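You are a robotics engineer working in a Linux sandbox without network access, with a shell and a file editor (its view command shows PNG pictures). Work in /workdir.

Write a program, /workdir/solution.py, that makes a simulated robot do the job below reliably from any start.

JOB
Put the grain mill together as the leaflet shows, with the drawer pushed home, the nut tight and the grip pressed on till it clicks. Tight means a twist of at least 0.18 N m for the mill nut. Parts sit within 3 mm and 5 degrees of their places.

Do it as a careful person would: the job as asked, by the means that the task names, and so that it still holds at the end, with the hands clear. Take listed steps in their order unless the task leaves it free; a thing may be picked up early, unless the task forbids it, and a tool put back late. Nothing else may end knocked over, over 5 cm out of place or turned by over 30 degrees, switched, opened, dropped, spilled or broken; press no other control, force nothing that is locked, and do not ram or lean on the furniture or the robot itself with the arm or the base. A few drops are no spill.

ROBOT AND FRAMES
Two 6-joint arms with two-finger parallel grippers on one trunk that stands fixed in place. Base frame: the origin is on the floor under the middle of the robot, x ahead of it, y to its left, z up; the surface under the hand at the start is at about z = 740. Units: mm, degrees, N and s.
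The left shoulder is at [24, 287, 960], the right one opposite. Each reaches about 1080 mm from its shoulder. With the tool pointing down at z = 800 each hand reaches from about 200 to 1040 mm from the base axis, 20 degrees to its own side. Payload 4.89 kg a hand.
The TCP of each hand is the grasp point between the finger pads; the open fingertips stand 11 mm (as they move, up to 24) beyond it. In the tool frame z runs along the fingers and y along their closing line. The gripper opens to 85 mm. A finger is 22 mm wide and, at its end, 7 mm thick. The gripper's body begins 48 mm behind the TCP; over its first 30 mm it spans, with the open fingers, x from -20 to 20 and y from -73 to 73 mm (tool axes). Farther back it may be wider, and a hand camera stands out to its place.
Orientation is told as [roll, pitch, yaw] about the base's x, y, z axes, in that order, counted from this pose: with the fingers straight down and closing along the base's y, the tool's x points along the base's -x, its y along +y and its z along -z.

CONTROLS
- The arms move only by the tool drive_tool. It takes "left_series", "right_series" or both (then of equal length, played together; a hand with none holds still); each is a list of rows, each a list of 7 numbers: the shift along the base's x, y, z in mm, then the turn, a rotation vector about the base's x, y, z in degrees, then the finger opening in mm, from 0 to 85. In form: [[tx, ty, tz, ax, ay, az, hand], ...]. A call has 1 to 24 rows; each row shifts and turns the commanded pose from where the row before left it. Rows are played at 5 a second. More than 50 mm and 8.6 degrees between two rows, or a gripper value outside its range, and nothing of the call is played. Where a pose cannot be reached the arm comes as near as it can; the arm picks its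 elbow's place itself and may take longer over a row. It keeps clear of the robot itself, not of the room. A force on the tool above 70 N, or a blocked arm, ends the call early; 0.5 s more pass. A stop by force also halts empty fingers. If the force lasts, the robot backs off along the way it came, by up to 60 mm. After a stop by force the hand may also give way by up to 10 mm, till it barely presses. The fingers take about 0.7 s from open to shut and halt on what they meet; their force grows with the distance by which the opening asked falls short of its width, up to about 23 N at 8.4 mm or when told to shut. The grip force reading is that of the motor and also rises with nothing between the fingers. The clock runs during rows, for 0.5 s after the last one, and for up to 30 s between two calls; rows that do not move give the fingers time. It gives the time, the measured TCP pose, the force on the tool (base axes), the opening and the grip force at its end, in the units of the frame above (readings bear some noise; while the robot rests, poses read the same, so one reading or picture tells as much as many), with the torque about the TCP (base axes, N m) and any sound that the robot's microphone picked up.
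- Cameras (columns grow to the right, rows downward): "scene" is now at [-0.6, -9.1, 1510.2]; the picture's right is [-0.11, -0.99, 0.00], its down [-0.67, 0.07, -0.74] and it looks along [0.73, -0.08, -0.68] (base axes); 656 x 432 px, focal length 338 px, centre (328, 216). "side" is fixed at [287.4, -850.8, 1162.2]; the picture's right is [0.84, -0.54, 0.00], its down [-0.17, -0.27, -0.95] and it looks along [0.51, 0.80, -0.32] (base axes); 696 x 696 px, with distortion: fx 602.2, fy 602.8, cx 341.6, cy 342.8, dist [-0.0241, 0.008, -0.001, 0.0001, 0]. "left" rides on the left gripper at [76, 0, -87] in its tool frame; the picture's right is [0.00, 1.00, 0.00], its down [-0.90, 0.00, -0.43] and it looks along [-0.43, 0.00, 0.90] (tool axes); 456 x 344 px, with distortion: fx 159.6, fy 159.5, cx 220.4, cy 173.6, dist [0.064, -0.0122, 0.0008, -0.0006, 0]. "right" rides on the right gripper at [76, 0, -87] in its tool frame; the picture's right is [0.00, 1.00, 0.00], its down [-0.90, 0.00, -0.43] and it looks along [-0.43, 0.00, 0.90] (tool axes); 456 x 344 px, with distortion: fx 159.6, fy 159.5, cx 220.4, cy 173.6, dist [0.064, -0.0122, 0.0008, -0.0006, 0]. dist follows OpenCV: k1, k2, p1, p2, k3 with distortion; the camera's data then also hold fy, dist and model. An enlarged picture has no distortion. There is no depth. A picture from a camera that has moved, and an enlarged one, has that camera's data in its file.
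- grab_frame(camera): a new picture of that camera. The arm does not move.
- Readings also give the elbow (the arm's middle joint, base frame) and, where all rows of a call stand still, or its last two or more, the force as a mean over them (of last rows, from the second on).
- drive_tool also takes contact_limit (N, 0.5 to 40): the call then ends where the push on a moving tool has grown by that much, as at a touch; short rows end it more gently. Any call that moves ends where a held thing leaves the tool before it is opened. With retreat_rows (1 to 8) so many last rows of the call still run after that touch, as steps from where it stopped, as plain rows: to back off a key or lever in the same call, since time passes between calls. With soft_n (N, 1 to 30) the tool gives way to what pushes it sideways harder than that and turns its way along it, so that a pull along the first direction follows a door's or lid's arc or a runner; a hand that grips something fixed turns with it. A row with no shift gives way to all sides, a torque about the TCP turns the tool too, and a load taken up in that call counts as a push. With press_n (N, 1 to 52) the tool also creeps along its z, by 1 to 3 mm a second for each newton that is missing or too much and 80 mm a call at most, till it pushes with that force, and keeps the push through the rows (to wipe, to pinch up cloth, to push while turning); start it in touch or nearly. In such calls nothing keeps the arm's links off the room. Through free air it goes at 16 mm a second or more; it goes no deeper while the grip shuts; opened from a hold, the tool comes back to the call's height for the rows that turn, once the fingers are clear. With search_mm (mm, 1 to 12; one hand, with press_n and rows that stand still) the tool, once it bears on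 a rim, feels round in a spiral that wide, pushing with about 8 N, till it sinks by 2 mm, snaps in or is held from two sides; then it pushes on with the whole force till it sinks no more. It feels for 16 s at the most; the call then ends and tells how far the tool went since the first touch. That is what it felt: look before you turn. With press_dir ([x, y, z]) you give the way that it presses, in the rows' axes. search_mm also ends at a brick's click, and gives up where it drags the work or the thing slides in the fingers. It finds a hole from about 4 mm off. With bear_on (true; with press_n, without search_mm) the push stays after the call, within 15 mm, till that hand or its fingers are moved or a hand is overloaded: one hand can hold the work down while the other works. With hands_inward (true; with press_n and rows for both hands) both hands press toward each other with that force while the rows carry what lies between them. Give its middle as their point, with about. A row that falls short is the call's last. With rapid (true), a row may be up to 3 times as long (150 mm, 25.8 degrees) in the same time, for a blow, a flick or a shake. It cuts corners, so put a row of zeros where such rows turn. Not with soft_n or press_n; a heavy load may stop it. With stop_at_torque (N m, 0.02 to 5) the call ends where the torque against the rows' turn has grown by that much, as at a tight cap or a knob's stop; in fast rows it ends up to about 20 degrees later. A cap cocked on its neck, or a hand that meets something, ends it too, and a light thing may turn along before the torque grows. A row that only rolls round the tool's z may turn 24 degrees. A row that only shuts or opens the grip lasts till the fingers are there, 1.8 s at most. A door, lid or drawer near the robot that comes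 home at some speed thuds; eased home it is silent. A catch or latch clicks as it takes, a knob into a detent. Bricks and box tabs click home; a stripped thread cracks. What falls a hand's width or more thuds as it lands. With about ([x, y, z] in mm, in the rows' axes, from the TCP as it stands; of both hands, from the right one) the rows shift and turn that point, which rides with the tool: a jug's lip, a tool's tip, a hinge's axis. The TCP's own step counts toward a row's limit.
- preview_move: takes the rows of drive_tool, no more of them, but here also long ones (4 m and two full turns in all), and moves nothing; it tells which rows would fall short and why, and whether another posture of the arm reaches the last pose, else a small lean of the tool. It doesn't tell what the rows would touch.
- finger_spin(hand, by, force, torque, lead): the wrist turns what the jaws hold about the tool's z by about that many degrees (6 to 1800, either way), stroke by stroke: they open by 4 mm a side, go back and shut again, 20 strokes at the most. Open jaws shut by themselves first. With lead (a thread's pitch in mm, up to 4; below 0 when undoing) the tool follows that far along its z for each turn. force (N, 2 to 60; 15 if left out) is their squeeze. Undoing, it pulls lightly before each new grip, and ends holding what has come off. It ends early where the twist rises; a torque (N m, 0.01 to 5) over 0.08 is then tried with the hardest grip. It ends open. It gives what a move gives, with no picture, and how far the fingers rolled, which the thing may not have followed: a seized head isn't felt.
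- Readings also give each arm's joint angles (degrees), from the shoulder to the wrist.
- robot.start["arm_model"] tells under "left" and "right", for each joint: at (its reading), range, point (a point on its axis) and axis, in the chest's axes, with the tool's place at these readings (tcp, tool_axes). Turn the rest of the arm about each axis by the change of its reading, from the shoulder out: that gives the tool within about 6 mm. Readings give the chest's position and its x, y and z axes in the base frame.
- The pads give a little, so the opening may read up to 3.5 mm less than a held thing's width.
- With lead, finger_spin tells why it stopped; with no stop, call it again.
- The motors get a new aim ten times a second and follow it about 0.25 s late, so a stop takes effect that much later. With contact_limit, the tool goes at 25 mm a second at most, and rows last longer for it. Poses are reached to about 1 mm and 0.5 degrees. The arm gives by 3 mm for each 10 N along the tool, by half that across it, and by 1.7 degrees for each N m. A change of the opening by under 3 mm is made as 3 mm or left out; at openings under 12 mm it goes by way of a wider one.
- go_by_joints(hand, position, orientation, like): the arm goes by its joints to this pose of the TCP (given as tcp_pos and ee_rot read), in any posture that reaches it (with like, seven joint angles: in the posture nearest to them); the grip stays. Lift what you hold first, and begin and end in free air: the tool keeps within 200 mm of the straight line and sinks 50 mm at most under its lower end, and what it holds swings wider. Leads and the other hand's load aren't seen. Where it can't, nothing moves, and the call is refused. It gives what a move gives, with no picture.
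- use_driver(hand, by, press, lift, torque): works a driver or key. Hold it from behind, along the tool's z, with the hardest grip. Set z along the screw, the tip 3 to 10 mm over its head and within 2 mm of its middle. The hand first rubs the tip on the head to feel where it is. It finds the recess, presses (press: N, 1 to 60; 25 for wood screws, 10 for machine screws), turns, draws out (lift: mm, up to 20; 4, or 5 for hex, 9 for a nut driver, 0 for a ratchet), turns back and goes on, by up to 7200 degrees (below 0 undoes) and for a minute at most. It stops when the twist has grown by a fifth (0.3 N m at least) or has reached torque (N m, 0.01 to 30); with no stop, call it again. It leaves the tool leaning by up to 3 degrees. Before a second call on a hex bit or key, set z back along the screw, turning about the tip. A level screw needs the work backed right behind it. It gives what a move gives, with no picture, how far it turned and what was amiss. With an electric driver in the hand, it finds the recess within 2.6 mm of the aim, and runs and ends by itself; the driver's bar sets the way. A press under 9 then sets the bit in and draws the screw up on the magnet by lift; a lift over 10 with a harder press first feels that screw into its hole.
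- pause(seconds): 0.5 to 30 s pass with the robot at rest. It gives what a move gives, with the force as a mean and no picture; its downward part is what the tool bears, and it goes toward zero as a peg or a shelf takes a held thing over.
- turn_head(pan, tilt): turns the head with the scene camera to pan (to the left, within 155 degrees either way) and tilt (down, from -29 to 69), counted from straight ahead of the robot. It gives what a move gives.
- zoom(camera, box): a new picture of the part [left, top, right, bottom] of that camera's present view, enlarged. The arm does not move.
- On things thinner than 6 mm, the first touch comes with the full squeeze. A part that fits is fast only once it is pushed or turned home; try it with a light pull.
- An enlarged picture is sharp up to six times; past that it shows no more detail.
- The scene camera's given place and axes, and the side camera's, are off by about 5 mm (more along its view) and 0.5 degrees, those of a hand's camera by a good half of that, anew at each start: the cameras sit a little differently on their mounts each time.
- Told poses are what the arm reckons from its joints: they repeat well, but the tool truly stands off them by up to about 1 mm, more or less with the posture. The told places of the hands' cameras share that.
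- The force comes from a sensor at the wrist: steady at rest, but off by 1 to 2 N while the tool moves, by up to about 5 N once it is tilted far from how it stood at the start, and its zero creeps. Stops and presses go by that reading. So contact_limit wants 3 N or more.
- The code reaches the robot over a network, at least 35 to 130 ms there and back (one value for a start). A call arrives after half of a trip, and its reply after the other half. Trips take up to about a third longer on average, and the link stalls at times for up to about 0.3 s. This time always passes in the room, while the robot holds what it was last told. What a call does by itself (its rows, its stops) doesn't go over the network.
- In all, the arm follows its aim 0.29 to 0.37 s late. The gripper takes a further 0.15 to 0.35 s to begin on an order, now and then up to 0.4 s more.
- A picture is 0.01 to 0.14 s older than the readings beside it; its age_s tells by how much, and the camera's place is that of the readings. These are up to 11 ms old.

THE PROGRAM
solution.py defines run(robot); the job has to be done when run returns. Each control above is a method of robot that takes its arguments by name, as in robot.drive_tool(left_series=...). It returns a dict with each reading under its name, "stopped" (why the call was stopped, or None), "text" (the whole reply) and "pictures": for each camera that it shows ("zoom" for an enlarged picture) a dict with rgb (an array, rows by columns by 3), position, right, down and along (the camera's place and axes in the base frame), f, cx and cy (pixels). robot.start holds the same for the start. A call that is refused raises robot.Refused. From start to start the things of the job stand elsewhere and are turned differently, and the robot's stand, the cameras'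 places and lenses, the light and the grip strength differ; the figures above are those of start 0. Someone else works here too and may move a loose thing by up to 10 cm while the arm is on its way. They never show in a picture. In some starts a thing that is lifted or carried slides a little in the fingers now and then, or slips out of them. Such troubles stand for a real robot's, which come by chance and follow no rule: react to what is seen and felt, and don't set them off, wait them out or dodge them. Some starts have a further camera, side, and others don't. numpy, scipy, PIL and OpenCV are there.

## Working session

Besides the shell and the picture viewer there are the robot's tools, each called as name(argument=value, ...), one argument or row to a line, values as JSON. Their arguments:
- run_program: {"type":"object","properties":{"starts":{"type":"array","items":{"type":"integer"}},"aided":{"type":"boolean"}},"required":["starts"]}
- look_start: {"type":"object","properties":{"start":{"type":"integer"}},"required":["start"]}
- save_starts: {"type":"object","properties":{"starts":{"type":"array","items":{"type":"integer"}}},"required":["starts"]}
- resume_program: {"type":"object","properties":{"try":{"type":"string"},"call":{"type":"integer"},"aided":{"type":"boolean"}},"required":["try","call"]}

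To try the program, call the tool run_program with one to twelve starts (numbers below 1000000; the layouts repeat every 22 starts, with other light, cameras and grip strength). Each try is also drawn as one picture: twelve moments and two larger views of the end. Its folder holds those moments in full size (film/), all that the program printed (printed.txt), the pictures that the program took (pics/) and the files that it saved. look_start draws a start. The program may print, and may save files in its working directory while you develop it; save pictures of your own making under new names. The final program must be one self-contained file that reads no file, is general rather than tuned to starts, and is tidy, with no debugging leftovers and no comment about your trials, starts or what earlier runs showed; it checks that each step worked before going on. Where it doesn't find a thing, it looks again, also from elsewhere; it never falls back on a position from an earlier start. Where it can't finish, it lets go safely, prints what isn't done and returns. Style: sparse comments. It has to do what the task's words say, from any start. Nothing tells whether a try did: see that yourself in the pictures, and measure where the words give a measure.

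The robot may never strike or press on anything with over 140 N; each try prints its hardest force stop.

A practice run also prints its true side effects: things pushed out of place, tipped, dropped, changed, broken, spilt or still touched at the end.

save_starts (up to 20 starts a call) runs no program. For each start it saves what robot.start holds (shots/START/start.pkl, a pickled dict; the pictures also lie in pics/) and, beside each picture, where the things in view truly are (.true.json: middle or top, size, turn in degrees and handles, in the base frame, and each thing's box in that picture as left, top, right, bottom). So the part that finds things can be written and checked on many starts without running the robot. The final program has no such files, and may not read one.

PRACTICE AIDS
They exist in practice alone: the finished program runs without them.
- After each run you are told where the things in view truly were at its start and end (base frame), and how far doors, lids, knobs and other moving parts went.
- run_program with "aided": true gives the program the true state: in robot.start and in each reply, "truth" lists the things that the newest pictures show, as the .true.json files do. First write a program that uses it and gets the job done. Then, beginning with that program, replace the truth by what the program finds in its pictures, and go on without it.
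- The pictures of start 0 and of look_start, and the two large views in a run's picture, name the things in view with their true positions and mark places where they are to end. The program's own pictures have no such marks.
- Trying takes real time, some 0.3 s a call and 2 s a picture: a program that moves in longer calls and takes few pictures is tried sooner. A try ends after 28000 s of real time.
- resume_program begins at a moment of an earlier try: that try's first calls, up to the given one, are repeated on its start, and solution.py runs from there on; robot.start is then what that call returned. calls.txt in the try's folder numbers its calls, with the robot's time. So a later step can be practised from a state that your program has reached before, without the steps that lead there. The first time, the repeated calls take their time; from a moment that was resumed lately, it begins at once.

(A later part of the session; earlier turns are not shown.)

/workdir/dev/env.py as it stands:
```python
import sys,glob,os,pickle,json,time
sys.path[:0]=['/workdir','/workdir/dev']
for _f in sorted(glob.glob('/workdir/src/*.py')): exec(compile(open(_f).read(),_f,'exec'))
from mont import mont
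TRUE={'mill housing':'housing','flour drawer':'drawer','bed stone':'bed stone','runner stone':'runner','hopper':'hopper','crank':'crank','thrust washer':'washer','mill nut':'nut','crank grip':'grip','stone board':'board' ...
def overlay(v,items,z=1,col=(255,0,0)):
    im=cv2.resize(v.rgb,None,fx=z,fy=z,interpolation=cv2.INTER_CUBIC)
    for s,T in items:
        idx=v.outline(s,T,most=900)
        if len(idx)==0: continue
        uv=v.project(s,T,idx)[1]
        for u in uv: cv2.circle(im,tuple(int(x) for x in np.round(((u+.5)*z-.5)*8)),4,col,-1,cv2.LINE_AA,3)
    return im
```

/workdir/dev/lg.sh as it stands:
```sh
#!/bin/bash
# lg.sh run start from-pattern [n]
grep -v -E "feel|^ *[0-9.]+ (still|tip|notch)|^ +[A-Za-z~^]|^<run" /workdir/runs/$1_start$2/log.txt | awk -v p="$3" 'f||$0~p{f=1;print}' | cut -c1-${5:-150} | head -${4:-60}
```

```bash
cd /workdir; dev/lg.sh 026 7 before_drawer 34 150 | grep -v refit; echo ...; dev/lg.sh 026 7 before_grip 22 150| grep -v refit; echo; echo START9; dev/lg.sh 026 9 before_bed 400 130 | grep -E "bears|load|slot|LOST|SETB|find|study crank|lifted|closed"; echo; grep -E "find hopper|still hopper" runs/026_start8/log.txt
```

```text
 148.4 STATE before_drawer 64
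 148.4 plan drawer Way 3.2 left (array([ 0.,  0., -1.]), array([-23.,   4.,  48.]), 0.0)
 154.0 study drawer 0.82 0.87 moved [ 2.5 -0.5 -0. ] tilt 0.0 ERR[ 0.2 -0.4  1. ] yaw-0.1 t0
 156.4 study drawer 0.78 0.82 moved [ 2.8 -0.4 -0. ] tilt 0.0 ERR[ 0.5 -0.2  1. ] yaw-0.1 t0
 156.4 plan drawer Way 3.0 left (array([ 0., -0., -1.]), array([-23.,   4.,  48.]), 0.0)
 166.4 closed drawer 8.1 32.6 [0.1 0.3 0.6] [-0.6 -0.   0.5]
 168.4 lifted 8.1 [ 0.1 -0.1 -0.8] [-0.04  0.03 -0.01]
 180.8 mill housing 0.75 [ 1.5 -1.3 -1.2] 0.1 ERR[ 2.3 -1.1  0.3] yaw0.2 t0
 183.2 load drawer 0.81 [ 0.98  0.82 -0.87] [ 0.3  0.3 -0.1] ERR[ 1.2 -0.   0.8] yaw0.2 t0
 198.2 mill housing 0.77 [ 0.1 -0.1  0.1] 0.0 ERR[ 2.3 -1.2  0.5] yaw0.2 t0
 200.6 load drawer 0.75 [0.09 0.24 0.58] [-0.   0.3  0. ] ERR[ 0.7 -0.1  1. ] yaw0.2 t0
 215.0 mill housing 0.74 [ 0.1 -0.1  0.1] -0.0 ERR[ 2.4 -1.3  0.5] yaw0.2 t0
 217.3 load drawer 0.81 [-0.07 -0.33 -0.33] [-0.1 -0.3 -0.1] ERR[1.2 0.2 0.8] yaw0.2 t0
 226.1 SETBACK the drawer does not slide in
 227.2 STATE setback116 116
 240.0 put down drawer [520.88 294.09 741.49] askew 0 tool [ 0.   -0.01 -1.  ] [-0.2 -0.2  1.2]
 265.5 find rests 0.6 
 265.5 plan drawer Way 3.2 right (array([ 0.01, -0.  , -1.  ]), array([23., -4., 48.]), 0.0)
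 274.2 study drawer 0.76 0.82 moved [-1.   1.1 -0.4] tilt 0.0 ERR[-1.4 -0.3  0.2] yaw-0.2 t0
 276.7 study drawer 0.75 0.82 moved [-1.3  1.1 -0.4] tilt 0.0 ERR[-1.7 -0.3  0.2] yaw-0.2 t0
 276.7 plan drawer Way 3.0 right (array([-0.,  0., -1.]), array([23., -4., 48.]), 0.0)
 286.4 closed drawer 8.1 33.0 [ 0.3 -0.3  0.2] [-0.2 -0.2 -0.3]
 288.4 lifted 8.1 [ 0.5  0.1 -1.1] [ 0.02  0.12 -0.01]
 295.0 mill housing 0.76 [-0.8 -0.   1.1] 0.2 ERR[-1.6 -0.2  1.9] yaw0.4 t0
 297.3 load drawer 0.71 [ 1.9   2.14 -1.36] [-0.4  0.2 -0. ] ERR[-2.5 -0.9  1.6] yaw0.4 t0
 329.0 pushed [-0.3 -0.1 -0. ]
 338.4 mill housing 0.84 [ 0.4  0.4 -1.2] -0.2 ERR[-1.2  0.2  0.7] yaw0.2 t0
 338.4 confirm drawer 0.73 [-0.3 -1.2  0. ] 0.1 -0.0 ERR[-1.9  0.2 -0.1] yaw0.2 t0
 339.9 STATE before_bed_stone 191
 339.9 plan bed stone Way 0.9 left (array([ 0.63,  0.12, -0.77]), array([10.,  0., 23.]), 0.2)
...
 967.7 STATE before_grip 478
 967.7 plan grip Way 1.3 right (array([-0.29,  0.31, -0.9 ]), array([23.,  0., 31.]), 0.8)
 972.3 study grip 0.91 0.95 moved [ 2.2  0.5 -0.1] tilt 78.0 ERR[-1.1  0.6  1.7] yaw-129.2 t78
 974.7 study grip 0.9 0.94 moved [ 2.2  0.6 -0.1] tilt 78.0 ERR[-1.1  0.6  1.7] yaw-129.2 t78
 974.7 plan grip Way 1.1 right (array([-0.28,  0.29, -0.91]), array([23.,  0., 28.]), 0.3)
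 987.1 closed grip 28.8 32.6 [ 0.1 -0.9  3.3] [ 0.6 -0.4  0.1]
 989.1 lifted 28.8 [ 0.  -0.4  0.8] [ 0.   -0.05 -0.04]
 996.4 mill crank 0.82 [-0.4  1.7 -1.3] -0.8 ERR[-2.6 -0.2 -0.3] yaw-0.1 t0
 998.7 load grip 0.84 [ 0.38 -0.31  0.25] [-1.1  2.7  1.6] ERR[-1.1 -0.   0.1] yaw-166.0 t2
1010.3 bears grip [0.3 0.  1. ] [-1.2 -0.5  1.6]
1015.3 SETBACK no clear way for the arm
1016.5 STATE setback510 510
1020.8 SETBACK no clear way for the arm
1022.0 STATE setback518 518
1023.3 SETBACK no clear way for the arm
1024.5 STATE setback524 524
1025.8 SETBACK no clear way for the arm
1027.0 STATE setback530 530
1028.3 SETBACK no clear way for the arm
1029.5 STATE setback536 536

START9
 221.3 slot [ 0.02  0.06 -0.09  0.    0.    0.57] ERR[ 0.5 -0.9  0.7] yaw0.2 t0
 234.1 closed bed stone 55.9 23.8 [1.6 1.6 1.4] [-0.9  0.6  0.2]
 236.0 lifted 55.9 [ 2.1  0.8 -0.7] [-0.11  0.22 -0.08]
 246.2 load bed stone 0.85 [-0.2   0.14  0.21] [0.7 0.6 0.7] ERR[ 0.5 -0.   0.3] yaw-0.6 t0
 263.3 bears bed stone [ 0.5 -0.3 99.3] [ 1.2 -0.1  2.2]
 263.3 load bed stone 0.84 [-0.06 -0.06  0.44] [-5.   0.3 -6.2] ERR[ 0.4 -0.6  0.5] yaw7.7 t1
 273.4 load bed stone 0.81 [-0.13 -0.02  0.07] [-0.   0.1  0. ] ERR[ 0.7 -0.8  0.7] yaw7.4 t1
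 289.3 bears bed stone [0.  0.1 4.7] [1.5 0.  1.9]
 289.3 load bed stone 0.8 [0.08 0.08 0.02] [-1.6  0.3 -1.9] ERR[ 0.8 -0.7 -0. ] yaw10.3 t1
 299.8 bears bed stone [ 0.5 -0.6  4.9] [ 1.2 -0.1  1.3]
 299.8 load bed stone 0.83 [ 0.36 -0.01  0.35] [ 0.1  0.1 -0.1] ERR[ 0.2 -0.2  0.6] yaw10.7 t1
 322.3 bears bed stone [-0.8 -0.4  4.2] [ 1.1 -0.4  1.3]
 322.3 load bed stone 0.84 [-0.19  0.09 -0.44] [-1.6  0.9 -1.9] ERR[ 0.3 -0.9  0.4] yaw12.8 t0
 337.1 load bed stone 0.85 [-0.37 -0.08  0.64] [2.9 0.4 3.4] ERR[ 1.1 -1.4  0.3] yaw8.1 t1
 350.3 bears bed stone [ 0.4 -0.5  4.3] [ 0.9 -0.8  1. ]
 350.3 load bed stone 0.82 [ 0.41 -0.07 -0.32] [-6.7 -0.1 -7.4] ERR[ 0.8 -0.5  0.1] yaw18.6 t1
 357.5 SETBACK the bed stone does not go on
 400.9 find rests 0.6 
 419.2 slot [ 0.15  0.08 -0.09 -0.15 -0.14  0.26] ERR[-0.8  1.2  0. ] yaw-178.8 t0
 433.5 closed bed stone 57.0 23.5 [-0.3 -2.1  4.5] [-0.9  0.1  0.2]
 435.4 lifted 57.0 [-0.1 -1.8  0.1] [ 0.31  0.03 -0.14]
 445.6 load bed stone 0.81 [-0.15  0.5  -0.91] [-0.1  2.4  0.6] ERR[-0.2  0.8  0.3] yaw-178.7 t0
 462.0 bears bed stone [ 0.5 -0.4  2.5] [ 0.  -1.5  0.5]
 462.0 load bed stone 0.77 [-0.89  0.1   0.68] [0.2 1.2 0.2] ERR[-0.6  0.9  1.1] yaw-179.1 t3
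 494.2 closed runner 23.7 23.7 [0.6 1.  0. ] [-0.4  0.5 -0. ]
 496.1 lifted 23.7 [ 0.2 -0.5 -3.6] [ 0.07  0.02 -0.03]
 505.5 load runner 0.73 [-0.3  -0.48 -0.83] [ 0.2 -0.4 -0.1] ERR[ 0.5 -0.4  1.7] yaw119.5 t1
 514.5 bears runner [ 0.4  0.5 84.9] [ 0.6 -0.2 -2.7]
 514.5 load runner 0.73 [-0.03 -0.01  0.18] [ 0.1  0.5 -0.1] ERR[-0.2 -0.4  1.5] yaw120.6 t1
 532.0 bears runner [-0.  -0.   1.1] [ 0.5 -0.6 -3.5]
 559.2 closed hopper 5.2 22.1 [-0.2 -1.4  0.1] [ 0.4  0.2 -0.1]
 561.2 lifted 5.2 [ 0.1 -0.5 -4. ] [ 0.18 -0.03 -0.03]
 571.6 load hopper 0.7 [-1.06  0.88  0.9 ] [-0.8 -0.3 -0. ] ERR[ 0.4 -0.8  1.4] yaw81.4 t1
 589.7 bears hopper [-0.3  0.3  0.5] [ 0.4 -0.7 -2.8]
 609.9 study crank 0.63 0.68 moved [-0.8  0.6  0. ] tilt 0.0 ERR[-1.4  0.5  0.7] yaw0.3 t0
 612.5 study crank 0.6 0.64 moved [-1.   0.3  0. ] tilt 0.0 ERR[-1.5  0.2  0.7] yaw0.3 t0
 622.1 closed crank 30.7 24.0 [ 0.1 -0.6  0. ] [-0.3  0.6  0.7]
 624.3 lifted 30.7 [-0.3 -0.5 -2.1] [ 0.06 -0.04  0.  ]
 627.6 LOST crank [ 663. -106.  957.]
 627.6 SETBACK the crank slipped out of the fingers
 653.3 find housing 0.38 ERR[-1.1  1.4  1.8] yaw-1.1 t0
 653.3 find crank 0.38 ERR[  9.5  13.4 -43.1] yaw-21.2 t32
 672.2 study crank 0.12 0.16 moved [-3.9  4.3 -1. ] tilt 172.6 ERR[  5.6  17.7 -43.4] yaw-16.6 t32
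 672.2 SETBACK the crank is not where it was
 699.0 find crank 0.28 ERR[-47.7  71.3 -42. ] yaw-133.2 t32
 699.0 SETBACK the crank is not to be seen
 734.5 find crank 0.18 ERR[-71.8  47.5 -42.8] yaw-133.6 t32
 734.5 SETBACK the crank is not to be seen
 767.6 find housing 0.41 ERR[-1.7  1.   2.5] yaw-0.8 t0
 767.6 find crank 0.35 ERR[  9.6  12.1 -44. ] yaw-21.8 t32
 787.7 study crank 0.11 0.14 moved [-6.1  2.5  0.3] tilt 172.6 ERR[  3.5  14.6 -42.5] yaw-17.6 t32
 787.7 SETBACK the crank is not where it was
 814.4 find crank 0.24 ERR[ 10.6  16.8 -25.8] yaw-18.9 t32
 814.4 SETBACK the crank is not to be seen
 849.9 find crank 0.21 ERR[-65.7  61.  -42.6] yaw-142.3 t32
 849.9 SETBACK the crank is not to be seen
 882.4 find crank 0.37 ERR[  7.4   9.2 -39.7] yaw-22.5 t32
 895.4 study crank 0.11 0.14 moved [ 6.2 -0.5  1.8] tilt 172.6 ERR[ 13.6   8.7 -42.1] yaw-23.0 t32
 895.4 SETBACK the crank is not where it was

  80.4 find hopper 0.11 ERR[ 67.4 -39.5  -8.6] yaw-122.2 t0
 356.6 find hopper 0.64 ERR[-1.   0.7  1.2] yaw109.2 t0
```

View /workdir/runs/026_start9/film.png

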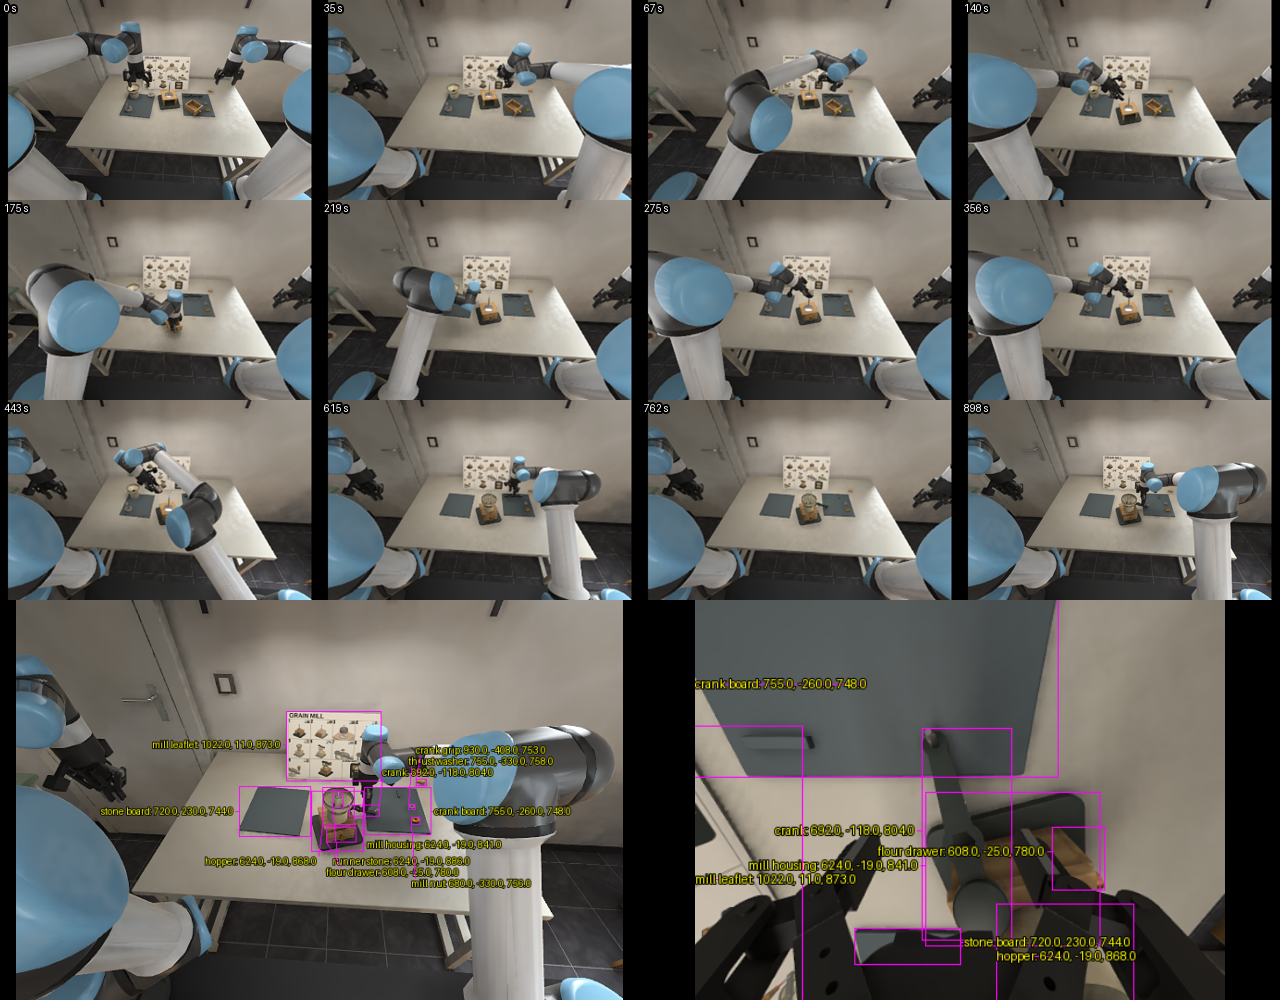

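```bash
cd /workdir; wc -l src/*.py; cat build.py; cat dev/stub.py; cat dev/harness.py
```

```text
   199 src/a_geo.py
   112 src/b_parts.py
   144 src/c_see.py
   235 src/cc_find.py
   177 src/d_arm.py
   216 src/e_hand.py
    56 src/ee_grasp.py
   160 src/f_cell.py
   333 src/g_work.py
   393 src/h_job.py
     7 src/i_run.py
  2032 total
import glob,re
parts=[''.join(l for l in open(f) if not l.rstrip().endswith('# DEV')).strip('\n') for f in sorted(glob.glob('/workdir/src/*.py'))]
open('/workdir/solution.py','w').write('\n\n\n'.join(parts)+'\n')
exec(open('/workdir/dev/harness.py').read())
def run(robot):
    drive(make(robot))
exec(open('/workdir/dev/env.py').read())
TRUTH={}; STATE={'n':0,'cell':None}
np.set_printoptions(suppress=True,precision=2,linewidth=200)
def log(*a):
    c=STATE['cell']; t=c.reading['time_s'] if c else 0
    with open('log.txt','a') as f: print(f'{t:6.1f}',*a,file=f)
def dump_view(v):
    return dict(pic=dict(rgb=v.rgb,f=v.f,cx=v.centre[0]-PIXEL_SHIFT,cy=v.centre[1]-PIXEL_SHIFT,position=v.told[:3,3],right=v.told[:3,0],down=v.told[:3,1],along=v.told[:3,2]),hand=v.camera,pose=v.blockers[0][1],w=[k for k,g in Gripper.made.items() if g.shape is v.blockers[0][0]][0],
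      load=[([k for k,s in SHAPES.items() if s is b[0]][0],b[1]) for b in v.blockers[1:]],mount=v.mounts[v.camera])
def snap(tag,views,items):
    STATE['n']+=1; f=f"snap_{STATE['n']:03d}_{tag.replace(' ','_')}"; c=STATE['cell']
    if not views: return
    ims=[cv2.resize(overlay(v,items),(456,344)) for v in views]; k=min(len(ims),4); ims+=[ims[0]*0]*(-len(ims)%k)
    cv2.imwrite(f+'.jpg',np.vstack([np.hstack(ims[i:i+k]) for i in range(0,len(ims),k)])[...,::-1],[cv2.IMWRITE_JPEG_QUALITY,92])
    pickle.dump(dict(views=[dump_view(v) for v in views],poses=dict(c.poses),fit=[T for _,T in items],truth=dict(TRUTH)),open(f+'.pkl','wb'))
def err(name,T):
    n=name.split(':')[0]; tr=[t for k,t in TRUTH.items() if TRUE.get(k)==n]
    if T is None or not tr: return ''
    P=apply(T,SHAPES[n].tris.reshape(-1,3)); m=apply(T,SHAPES[n].middle); t=min(tr,key=lambda t:np.linalg.norm(t['centre']-m))
    return f"ERR{(m-t['centre']).round(1)} yaw{wrap(heading(T[:3,0])-t['yaw']):.1f} t{t['tilt']}"
class Spy:
    def __init__(s,robot): s.r=robot; s.start=robot.start; s.Refused=robot.Refused; s.n=0; s.see(robot.start)
    def see(s,r):
        for t in r.get('truth',[]): TRUTH[t['name']]=t
    def __getattr__(s,name):
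        def f(**k):
            s.n+=1; r=getattr(s.r,name)(**k); s.see(r)
            if name not in('zoom','grab_frame'):
                with open('replies.txt','a') as o: print(s.n,name,{a:b for a,b in k.items() if 'series' not in a},r['text'].replace('\n','; ')[:1500],file=o)
            return r
        return f
def save_state(c,tag):
    c.call('pause',seconds=0.5)
    if tag=='setback': tag+=str(c.robot.n)
    pickle.dump(dict(poses=c.poses,fitted=c.fitted,mounts=c.mounts,unexplored=c.unexplored,truth=TRUTH,n=c.robot.n,start={k:c.robot.start[k] for k in('arm_model','chest position','pictures')},
      hands=[(h.opening,h.holds,h.hold,h.held_width) for h in c.hands],extra={k:v for k,v in c.__dict__.items() if k not in('robot','reading','hands','mounts','poses','fitted','unexplored','rounds')}),open(f'state_{tag}.pkl','wb'))
    log("STATE",tag,c.robot.n)
def make(robot,state=None):
    spy=Spy(robot)
    if state:
        S=pickle.load(open(state,'rb')); spy.start={**robot.start,**S['start']}; spy.n=S['n']
    c=Assembler(spy); c.reading=robot.start; STATE['cell']=c
    if state:
        c.poses,c.fitted,c.unexplored=S['poses'],S['fitted'],S['unexplored']; c.mounts.update(S['mounts']); TRUTH.update(S['truth']); c.__dict__.update(S['extra'])
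        for h,v in zip(c.hands,S['hands']): h.opening,h.holds,h.hold,h.held_width=v
    return c

def drive(c,first=None):
    import traceback
    try:
        if first is None: c.assemble()
        else:
            for n in PARTS[PARTS.index(first):]:
                save_state(c,'before_'+n.replace(' ','_')); c.persist(c.fit_part,n)
        c.clear_hands(); log('DONE'); print('DONE',c.reading['time_s'])
    except Exception as e:
        log(traceback.format_exc()); print('FAILED',repr(e)); save_state(c,'fail')
```

```bash
cd /workdir; cat src/a_geo.py src/b_parts.py src/c_see.py
```

```text
"""Assembles the grain mill: finds each part by fitting its shape to the hand cameras' pictures, plans a
clear grasp and path, fits the part by sight and touch, and checks it before going on."""
import contextlib
import itertools
from collections import namedtuple
from functools import cached_property

import cv2
import numpy as np
from scipy.spatial import cKDTree
from scipy.spatial.transform import Rotation

UP = np.array([0.0, 0.0, 1.0])


# ---------------------------------------------------------------- poses

def turn(axis, degrees):
    axis = np.eye(3)['xyz'.index(axis)] if isinstance(axis, str) else unit(axis)
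    T = np.eye(4)
    T[:3, :3] = Rotation.from_rotvec(axis * degrees, degrees=True).as_matrix()
    return T


def shift(x=0.0, y=0.0, z=0.0):
    T = np.eye(4)
    T[:3, 3] = x, y, z
    return T


def inverse(T):
    I = np.eye(4)
    I[:3, :3] = T[:3, :3].T
    I[:3, 3] = -T[:3, :3].T @ T[:3, 3]
    return I


def apply(T, points):
    return np.asarray(points, float) @ T[:3, :3].T + T[:3, 3]


def unit(v):
    v = np.asarray(v, float)
    return v / np.maximum(np.linalg.norm(v, axis=-1, keepdims=True), 1e-12)


def wrap(angle, period=360.0):
    return (angle + period / 2) % period - period / 2


def heading(v):
    return float(np.degrees(np.arctan2(v[1], v[0])))


def angle_between(a, b):
    return float(np.degrees(np.arccos(np.clip(unit(a) @ unit(b), -1, 1))))


def twist_between(A, B):
    return Rotation.from_matrix(B[:3, :3] @ A[:3, :3].T).as_rotvec(degrees=True)


def distance(A, B):
    return float(np.linalg.norm(A[:3, 3] - B[:3, 3]))


def nudged(T, step, about=None):
    """T shifted by step[:3] and turned by step[3:] (degrees) round a point, by default its own origin."""
    about = T[:3, 3] if about is None else about
    D = np.eye(4)
    D[:3, :3] = Rotation.from_rotvec(step[3:], degrees=True).as_matrix()
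    D[:3, 3] = about + step[:3] - D[:3, :3] @ about
    return D @ T


# ---------------------------------------------------------------- shapes

class Shape:
    """Coloured triangles, and edges that each know the normals of their two faces."""

    def __init__(self):
        self.tris, self.paint, self.edges = [], [], []
        self.frame = np.eye(4)

    def at(self, frame):
        self.frame = frame
        return self

    def face(self, corners, paint):
        corners = apply(self.frame, corners)
        for i in range(1, len(corners) - 1):
            self.tris.append(corners[[0, i, i + 1]])
            self.paint.append(paint)
        return self

    def edge(self, a, b, n1, n2, sharp=True):
        R = self.frame[:3, :3]
        self.edges.append([*apply(self.frame, a), *apply(self.frame, b), *R @ n1, *R @ n2, sharp])

    def wall(self, outline, z0, z1, paint, rims=(True, True)):
        outline = np.asarray(outline, float)
        sides = np.roll(outline, -1, 0) - outline
        normals = unit(np.c_[sides[:, 1], -sides[:, 0], np.zeros(len(sides))])
        for i, (a, b) in enumerate(zip(outline, outline + sides)):
            self.face([(*a, z0), (*b, z0), (*b, z1), (*a, z1)], paint)
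            self.edge((*a, z0), (*a, z1), normals[i - 1], normals[i], normals[i - 1] @ normals[i] < 0.8)
            for z, n, wanted in ((z0, -UP, rims[0]), (z1, UP, rims[1])):
                if wanted:
                    self.edge((*a, z), (*b, z), normals[i], n)
        return self

    def prism(self, outline, z0, z1, paint, rims=(True, True)):
        self.face([(*p, z1) for p in outline], paint)
        self.face([(*p, z0) for p in outline[::-1]], paint)
        return self.wall(outline, z0, z1, paint, rims)

    def box(self, x0, x1, y0, y1, z0, z1, paint, rims=(True, True)):
        return self.prism(rectangle(x0, x1, y0, y1), z0, z1, paint, rims)

    def lathe(self, profile, paint, n=36):
        """Turns (radius, height) points, listed with the solid on their left, about z."""
        profile = np.asarray(profile, float)
        paints = [paint] * len(profile) if isinstance(paint, str) else paint
        slopes, closed = unit(np.diff(profile, axis=0)), (profile[0] == profile[-1]).all()

        def point(j, k):
            a = 2 * np.pi * k / n
            return profile[j, 0] * np.cos(a), profile[j, 0] * np.sin(a), profile[j, 1]

        def normal(j, k):
            a = 2 * np.pi * (k + 0.5) / n
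            return np.array([slopes[j, 1] * np.cos(a), slopes[j, 1] * np.sin(a), -slopes[j, 0]])

        for j, k in itertools.product(range(len(slopes)), range(n)):
            self.face([point(j, k), point(j, k + 1), point(j + 1, k + 1), point(j + 1, k)], paints[j])
            self.edge(point(j, k), point(j + 1, k), normal(j, k - 1), normal(j, k), False)
            if (j or closed) and profile[j, 0] > 0:
                sharp = slopes[j - 1] @ slopes[j] < 0.75 or paints[j - 1] != paints[j]
                self.edge(point(j, k), point(j, k + 1), normal(j - 1, k), normal(j, k), sharp)
        return self

    def done(self, spacing=2.0):
        tris, edges = np.array(self.tris), np.array(self.edges, float)
        cross = np.cross(tris[:, 1] - tris[:, 0], tris[:, 2] - tris[:, 0])
        area = np.linalg.norm(cross, axis=1) / 2
        real = area > 1e-6
        self.tris, self.normals, area = tris[real], unit(cross[real]), area[real]
        self.paint = np.array(self.paint)[real]

        length = np.linalg.norm(edges[:, 3:6] - edges[:, :3], axis=1)
        counts = np.maximum(1, np.round(length / spacing)).astype(int)
        self.owner = np.repeat(np.arange(len(edges)), counts)
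        self.along = np.concatenate([(np.arange(c) + 0.5) / c for c in counts])[:, None]
        e = edges[self.owner]
        self.dots = e[:, :3] + self.along * (e[:, 3:6] - e[:, :3])
        self.tangents, self.sides = unit(e[:, 3:6] - e[:, :3]), e[:, 6:12].reshape(-1, 2, 3)
        self.sharp, self.span = e[:, 12] > 0, (length / counts)[self.owner]

        rng = np.random.default_rng(0)
        count = int(np.clip(area.sum() / 20, 600, 3000))
        self.skin_face = rng.permutation(np.searchsorted(np.cumsum(area), (np.arange(count) + 0.5) / count * area.sum()))
        self.skin = np.einsum('nk,nkj->nj', rng.dirichlet(np.ones(3), count), self.tris[self.skin_face])
        corners = self.tris.reshape(-1, 3)
        self.low, self.high = corners.min(0), corners.max(0)
        self.middle = (self.low + self.high) / 2
        self.radius = float(np.linalg.norm(corners - self.middle, axis=1).max())
        cloud = np.vstack([corners, self.dots, self.skin])
        self.cloud = cloud[np.unique(np.floor(cloud / 5).astype(int), axis=0, return_index=True)[1]]
        return self

    def exposed(self, pose, count=60):
        """A few surface points and edge points that are not turned towards the floor."""
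        up = pose[2, :3]
        skin = np.flatnonzero(self.normals[self.skin_face] @ up > -0.1)[:count]
        level = self.sides @ up
        dots = np.flatnonzero(np.where(self.sharp, level.max(1) > -0.1, np.abs(level.mean(1)) < 0.65))
        return skin, np.random.default_rng(0).permutation(dots)[:2 * count]


def rectangle(x0, x1, y0, y1):
    return [(x0, y0), (x1, y0), (x1, y1), (x0, y1)]


def arc(x, y, radius, start, end, n):
    return [(x + radius * np.cos(a), y + radius * np.sin(a)) for a in np.radians(np.linspace(start, end, n))]


def ring(radius, count):
    return np.array([(x, y, 0) for x, y in arc(0, 0, radius, 0, 360 - 360 / count, count)])


def rounded_square(half, radius):
    c = half - radius
    return [p for k, (x, y) in enumerate(((c, c), (-c, c), (-c, -c), (c, -c)))
            for p in arc(x, y, radius, 90 * k, 90 * k + 90, 6)]


def hexagon(across, start=0.0):
    return arc(0, 0, across / np.sqrt(3), start, start + 300, 6)
# ---------------------------------------------------------------- the things on the table (mm)

TABLE = 740.0
BOARD = 8.0
SHAFT_TOP = 203.0
CRANK_THROW = 85.0


def housing_shape():
    s = Shape().prism(rounded_square(84.7, 18), 0, 13.5, 'iron')
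    s.wall([(-54.7, -49.3), (-43.3, -49.3), (-43.3, 48), (43.3, 48), (43.3, -49.3), (54.7, -49.3), (54.7, 60),
            (-54.7, 60)], 13.5, 70, 'wood', (True, False))
    s.box(-58.6, 58.6, -51, 62.6, 70, 80.8, 'wood')
    s.lathe([(33.4, 80.8), (33.4, 83.8), (0, 83.8)], 'steel', 48).box(-25.8, 25.8, -1.9, 1.9, 83.8, 87.6, 'steel')
    return s.lathe([(3.9, 83.8), (3.9, SHAFT_TOP - 1.1), (2.8, SHAFT_TOP), (0, SHAFT_TOP)], 'steel', 16).done(2.5)


def drawer_shape():
    s = Shape().box(-51.6, 51.6, -7.6, 0, 0, 52.4, 'wood').box(-39, 39, 89.3, 93.5, 0, 49.8, 'wood')
    s.prism([(37.3, 0), (42.1, 0), (42.1, 91), (39.5, 93.5), (37.3, 93.5)], 0, 51.7, 'wood')
    s.prism([(-37.3, 93.5), (-39.5, 93.5), (-42.1, 91), (-42.1, 0), (-37.3, 0)], 0, 51.7, 'wood')
    s.box(-37.3, 37.3, 0, 89.3, 0, 4, 'wood', (False, False))
    s.at(shift(z=27.8) @ turn('x', 90))
    return s.lathe([(4.5, 7.6), (4.5, 15.2), (8.5, 17), (8.5, 27), (0, 27)], 'brass', 20).done(2.5)


def bed_shape():
    return Shape().lathe([(4.4, 0), (29, 0), (29, 20), (4.4, 20), (4.4, 0)], 'granite', 48).done()


def hex_shape():
    s = Shape().wall(hexagon(17.1, 30), 75.5, 83, 'steel')
    for a, b in zip(hexagon(17.1, 30), hexagon(17.1, 90)):
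        s.face([(*np.multiply(a, 0.46), 83), (*a, 83), (*b, 83), (*np.multiply(b, 0.46), 83)], 'steel')
    return s


def runner_shape():
    s = hex_shape().lathe([(4.5, 0), (29, 0), (29, 19.6), (11.8, 19.6), (11.8, 74.3), (10.8, 75.5), (8, 75.5)],
                          ['granite'] * 3 + ['steel'] * 3, 48)
    return s.lathe([(5.2, 83.02), (4.5, 83.02), (4.5, 0), (5.2, -0.02)], 'dark', 20).done()


def hopper_shape():
    profile = [(34.5, 0), (38.1, 0), (38.1, 46.2), (26.4, 53.2), (52.7, 76), (52.7, 92), (53.2, 92.1), (53.2, 94.3),
               (49, 94.3), (49, 76.2), (18.9, 52.2), (18.9, 48), (34.5, 42), (34.5, 0)]
    return Shape().lathe(profile, ['cream'] * 6 + ['iron'] * 2 + ['cream'] * 5, 48).done(2.5)


def crank_shape():
    hub = arc(0, 0, 16.6, 44, 141, 9)
    side = arc(CRANK_THROW, 0, 11.1, 0, 131, 9) + hub + [(-29.7, 10.5)]
    outline = side + [(x, -y) for x, y in side[:0:-1]]
    s = Shape().wall(outline, 0, 7.8, 'iron').wall(hexagon(17.5, 30)[::-1], 0, 7.8, 'iron')
    pieces = [arc(CRANK_THROW, 0, 11.1, 0, 345, 24), [(8.8, -11.6), (78, -8.4), (78, 8.4), (8.8, 11.6)],
              rectangle(-30, -8.8, -10.5, 10.5)]
    for a in (30, 90, 210, 270):
        pieces.append(arc(0, 0, 10.1, a + 60, a, 2) + arc(0, 0, 16.6, a, a + 60, 5))
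    for piece in pieces:
        s.face([(*p, 7.8) for p in piece], 'iron').face([(*p, 0) for p in piece[::-1]], 'iron')
    s.at(shift(-47.8)).lathe([(0, 0), (20.8, 0), (20.8, 10.2), (0, 10.2)], 'iron')
    return s.at(shift(CRANK_THROW)).lathe([(3.6, 7.8), (3.6, 28.8), (2.6, 29.8), (0, 29.8)], 'steel', 16).done()


def washer_shape():
    return Shape().lathe([(4.25, 0), (12.8, 0), (12.8, 3.8), (4.25, 3.8), (4.25, 0)], 'steel').done()


def nut_shape():
    profile = [(4.2, 0), (9.1, 0), (9.1, 3.2), (14.8, 5.5), (14.8, 14.8), (14.2, 16), (4.2, 16), (4.2, 0)]
    return Shape().lathe(profile, 'brass').done()


def grip_shape():
    profile = [(0, 20), (3.9, 20), (3.9, 0), (8.5, 0), (10.2, 9.7), (14, 22.7), (15.1, 30.9), (12.1, 38.4), (0, 41.5)]
    return Shape().lathe(profile, 'wood').done()


def rests_shape():
    s = Shape()
    for x, y, half_x, half_y in ((29, 84.5, 4.5, 24.5), (-88, 84.5, 4.5, 24.5), (69.5, 0, 4, 15)):
        s.box(x - half_x, x + half_x, y - half_y, y + half_y, BOARD, 2 * BOARD, 'board')
    return s.done()


def leaflet_shape():
    s = Shape().box(-210, 210, -96, 96.5, 0, 5, 'paper', (False, False)).at(shift(0, -99, 6) @ turn('x', -30.6))
    for z in range(0, 300, 10):
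        s.face([(x, 0, h) for x, h in rectangle(-210, 210, z, z + 10)], 'paper')
    s.face([(x, -0.1, z) for x, z in rectangle(87, 154.5, 10.5, 79)], 'iron')
    lines = [((-203, 96), (203, 96)), ((-203, 183), (203, 183)), ((-101.5, 9), (-101.5, 183)), ((49, 9), (49, 96))]
    for corners in (rectangle(-210, 210, 0, 300), rectangle(87, 154.5, 10.5, 79)):
        lines += zip(corners, corners[1:] + corners[:1])
    front = np.array([0.0, -1.0, 0.0])
    for a, b in lines:
        s.edge((a[0], 0, a[1]), (b[0], 0, b[1]), front, front)
    return s.done(6)


SHAPES = {'housing': housing_shape(), 'drawer': drawer_shape(), 'bed stone': bed_shape(), 'runner': runner_shape(),
          'hopper': hopper_shape(), 'crank': crank_shape(), 'washer': washer_shape(), 'nut': nut_shape(),
          'grip': grip_shape(), 'rests': rests_shape(), 'leaflet': leaflet_shape(),
          'board': Shape().box(-120, 120, -130, 130, 0, BOARD, 'board').done(4)}
ROUND = ('bed stone', 'hopper', 'washer', 'nut', 'grip')
# The ways in which each part can rest on a level floor, the usual one first.
ATTITUDES = {name: [turn('y', tilt) for tilt in tilts] for name, tilts in
             {'bed stone': (0, 90, 180), 'runner': (0, 90, 107), 'hopper': (0, 79, 180), 'crank': (0, 187.4),
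              'washer': (0, 90), 'nut': (0, 44, 90, 180), 'grip': (78, 0), 'drawer': (0, 180)}.items()}
ATTITUDES['drawer'] += [turn('y', 90) @ turn('z', -6), turn('y', -90) @ turn('z', 6), turn('x', -90)]
HEX = hex_shape().done(0.7)
SHAFT_TIP = Shape().at(shift(z=SHAFT_TOP)).lathe([(3.9, -14), (3.9, -1.1), (2.8, 0), (0, 0)], 'steel', 32).done(0.7)
PIN_TIP = Shape().at(shift(CRANK_THROW)).lathe([(3.6, 8), (3.6, 28.3), (2.4, 29.9), (0, 29.9)], 'steel', 32).done(0.7)
# ---------------------------------------------------------------- pictures

PIXEL_SHIFT = -0.5
FAINT_EDGE = 3.0


def hidden(eye, q, things, slack=1.0):
    """Which points (in the eye's frame) lie behind one of the (shape, pose) things."""
    covered = np.zeros(len(q), bool)
    rays = unit(q)
    ends = (q - slack * rays).astype(np.float32)
    for shape, pose in things:
        T = inverse(eye) @ pose
        middle = apply(T, shape.middle)
        near = np.flatnonzero(~covered & (np.linalg.norm(np.cross(rays, middle), axis=1) < shape.radius))
        if not len(near):
            continue
        tris, normals = apply(T, shape.tris), shape.normals @ T[:3, :3].T
        offset = np.einsum('ij,ij->i', normals, tris[:, 0])
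        tris, normals, offset = tris[offset < 0], normals[offset < 0], offset[offset < 0]
        hit = ends[near] @ normals.T.astype(np.float32) < offset
        for a, b in ((1, 0), (2, 1), (0, 2)):
            hit &= ends[near] @ np.cross(tris[:, a], tris[:, b]).T.astype(np.float32) >= 0
        covered[near] = hit.any(1)
    return covered


class View:
    """An enlarged picture with its camera; `mounts` holds each camera's correction."""

    def __init__(self, picture, camera, mounts, blockers=()):
        self.rgb = np.asarray(picture['rgb'])
        self.height, self.width = self.rgb.shape[:2]
        self.f, self.centre = float(picture['f']), np.array([picture['cx'], picture['cy']], float) + PIXEL_SHIFT
        self.told = shift(*picture['position'])
        axes = np.array([picture['right'], picture['down'], picture['along']], float).T
        self.told[:3, :3] = Rotation.from_matrix(axes).as_matrix()
        self.camera, self.mounts, self.blockers = camera, mounts, list(blockers)
        self.tone = np.sqrt(cv2.GaussianBlur(self.rgb.astype(np.float32), (0, 0), 0.7) + 6) * 20

    @property
    def pose(self):
        return self.told @ self.mounts[self.camera]

    def local(self, points):
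        return apply(inverse(self.pose), points)

    def pixels(self, q):
        return self.centre + self.f * q[..., :2] / np.maximum(q[..., 2:], 1e-3)

    def within(self, uv, margin=3):
        return (uv > margin).all(-1) & (uv[..., 0] < self.width - 1 - margin) & (uv[..., 1] < self.height - 1 - margin)

    def index(self, uv):
        ij = (uv + 0.5).astype(np.int32)
        return np.clip(ij[..., 1], 0, self.height - 1), np.clip(ij[..., 0], 0, self.width - 1)

    def silhouette(self, things, grow=0):
        mask = np.zeros((self.height, self.width), np.uint8)
        for shape, pose in things:
            q = self.local(apply(pose, shape.tris))
            for corners in self.pixels(q[(q[..., 2] > 22).all(1)]):
                cv2.fillConvexPoly(mask, np.round(np.clip(corners, -9000, 9000)).astype(np.int32), 1)
        return cv2.dilate(mask, np.ones((2 * grow + 1,) * 2, np.uint8)) > 0

    def clear_pixels(self):
        clear = ~self.silhouette(self.blockers, 8)
        clear[[0, -1]] = clear[:, [0, -1]] = False
        return clear.astype(np.uint8)

    def outline(self, shape, pose, others=(), most=500):
        """Indices of the shape's edge points that this view should show."""
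        T = inverse(self.pose) @ pose
        q = apply(T, shape.dots)
        facing = np.einsum('nkj,nj->nk', shape.sides @ T[:3, :3].T, q) < 0
        shown = np.where(shape.sharp, facing.any(1), facing[:, 0] != facing[:, 1])
        index = np.flatnonzero(shown & (q[:, 2] > 20) & self.within(self.pixels(q)))
        if len(index) > 2 * most:
            index = index[np.linspace(0, len(index) - 1, 2 * most).astype(int)]
        index = index[~hidden(self.pose, q[index], [(shape, pose), *others, *(b for b in self.blockers if b[0] is not shape)])]
        return index[np.linspace(0, len(index) - 1, min(most, len(index))).astype(int)]

    def project(self, shape, pose, index):
        """Camera points, pixels, picture normals and picture lengths of the indexed edge points."""
        T = inverse(self.pose) @ pose
        q, t = apply(T, shape.dots[index]), shape.tangents[index] @ T[:3, :3].T
        run = t[:, :2] - q[:, :2] * t[:, 2:] / q[:, 2:]
        normal = unit(np.c_[-run[:, 1], run[:, 0]])
        return q, self.pixels(q), normal, np.minimum(np.linalg.norm(run, axis=1), 1) * shape.span[index]

    def steps_across(self, uv, normal, reach):
        """Offsets along each normal, and the strength of the picture's edge where it peaks there."""
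        count = int(np.ceil(reach)) + 2
        offsets = np.arange(-count, count + 1.0)
        sideways = np.c_[normal[:, 1], -normal[:, 0]]
        line = uv[:, None] + offsets[None, :, None] * normal[:, None]
        profile = sum(cv2.remap(self.tone, (line + s * sideways[:, None]).astype(np.float32), None, cv2.INTER_LINEAR,
                                borderMode=cv2.BORDER_REPLICATE) for s in (-2, -0.7, 0.7, 2)) / 4
        change = (profile[:, 2:] - profile[:, :-2]) / 2
        grey = change.mean(2)
        slope = np.sqrt(grey ** 2 + 3 * ((change - grey[..., None]) ** 2).mean(2))
        before, here, after = slope[:, :-2], slope[:, 1:-1], slope[:, 2:]
        peak = (here >= before) & (here > after)
        exact = offsets[2:-2] + np.where(peak, 0.5 * (before - after) / np.minimum(before - 2 * here + after, -1e-6), 0)
        return exact, np.where(peak, here ** 2 / (here ** 2 + FAINT_EDGE ** 2), 0)

    def match(self, shape, pose, index, reach):
        """For each edge point: miss (mm), weight, and the direction in which moving it closes the miss."""
        q, uv, normal, length = self.project(shape, pose, index)
        scale = q[:, 2] / self.f
        sigma = np.maximum(reach / scale, 1.0)[:, None]
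        offsets, strength = self.steps_across(uv, normal, min(2.5 * sigma.max(), 45))
        merit = strength * np.exp(-0.5 * (offsets / sigma) ** 2)
        best = (np.arange(len(q)), merit.argmax(1))
        pull = np.c_[normal, -np.einsum('ij,ij->i', normal, q[:, :2]) / q[:, 2]]
        return offsets[best] * scale, merit[best], length, pull, q


def fit(shape, pose, views, spread, reaches=(3, 2, 1.2, 0.7, 0.4), others=(), axes=np.eye(3), mount_spread=None):
    """Moves the shape onto the views' edges. `spread` is how far it may be off along and about `axes`; with
    `mount_spread` the camera's mount is corrected too. Returns the pose and the share of its edges that show."""
    prior = np.diag(1 / np.square(np.r_[spread, [1e-4] * 6 if mount_spread is None else mount_spread]))
    basis, moved, share = np.kron(np.eye(2), axes), np.zeros(12), 0.0
    for k, reach in enumerate(np.repeat(reaches, 2)):
        if k % 4 == 0:
            shown = [view.outline(shape, pose, others) for view in views]
        middle = apply(pose, shape.middle)
        H, g, found, total = prior.copy(), -prior @ moved, 0.0, 1e-9
        for view, index in zip(views, shown):
            if len(index) < 5:
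                continue
            miss, merit, length, pull, q = view.match(shape, pose, index, reach)
            push = pull @ view.pose[:3, :3].T
            J = np.c_[np.c_[push, np.radians(np.cross(apply(view.pose, q) - middle, push))] @ basis,
                      -pull, -np.radians(np.cross(q, pull))]
            H += J.T @ (J * (merit * length)[:, None])
            g += J.T @ (merit * length * miss)
            found, total = found + merit @ length, total + length.sum()
        step = np.linalg.solve(H, g)
        moved += step
        pose, share = nudged(pose, basis @ step[:6], middle), found / total
        if mount_spread is not None:
            views[0].mounts[views[0].camera] = views[0].mounts[views[0].camera] @ nudged(np.eye(4), step[6:])
    return pose, share
```

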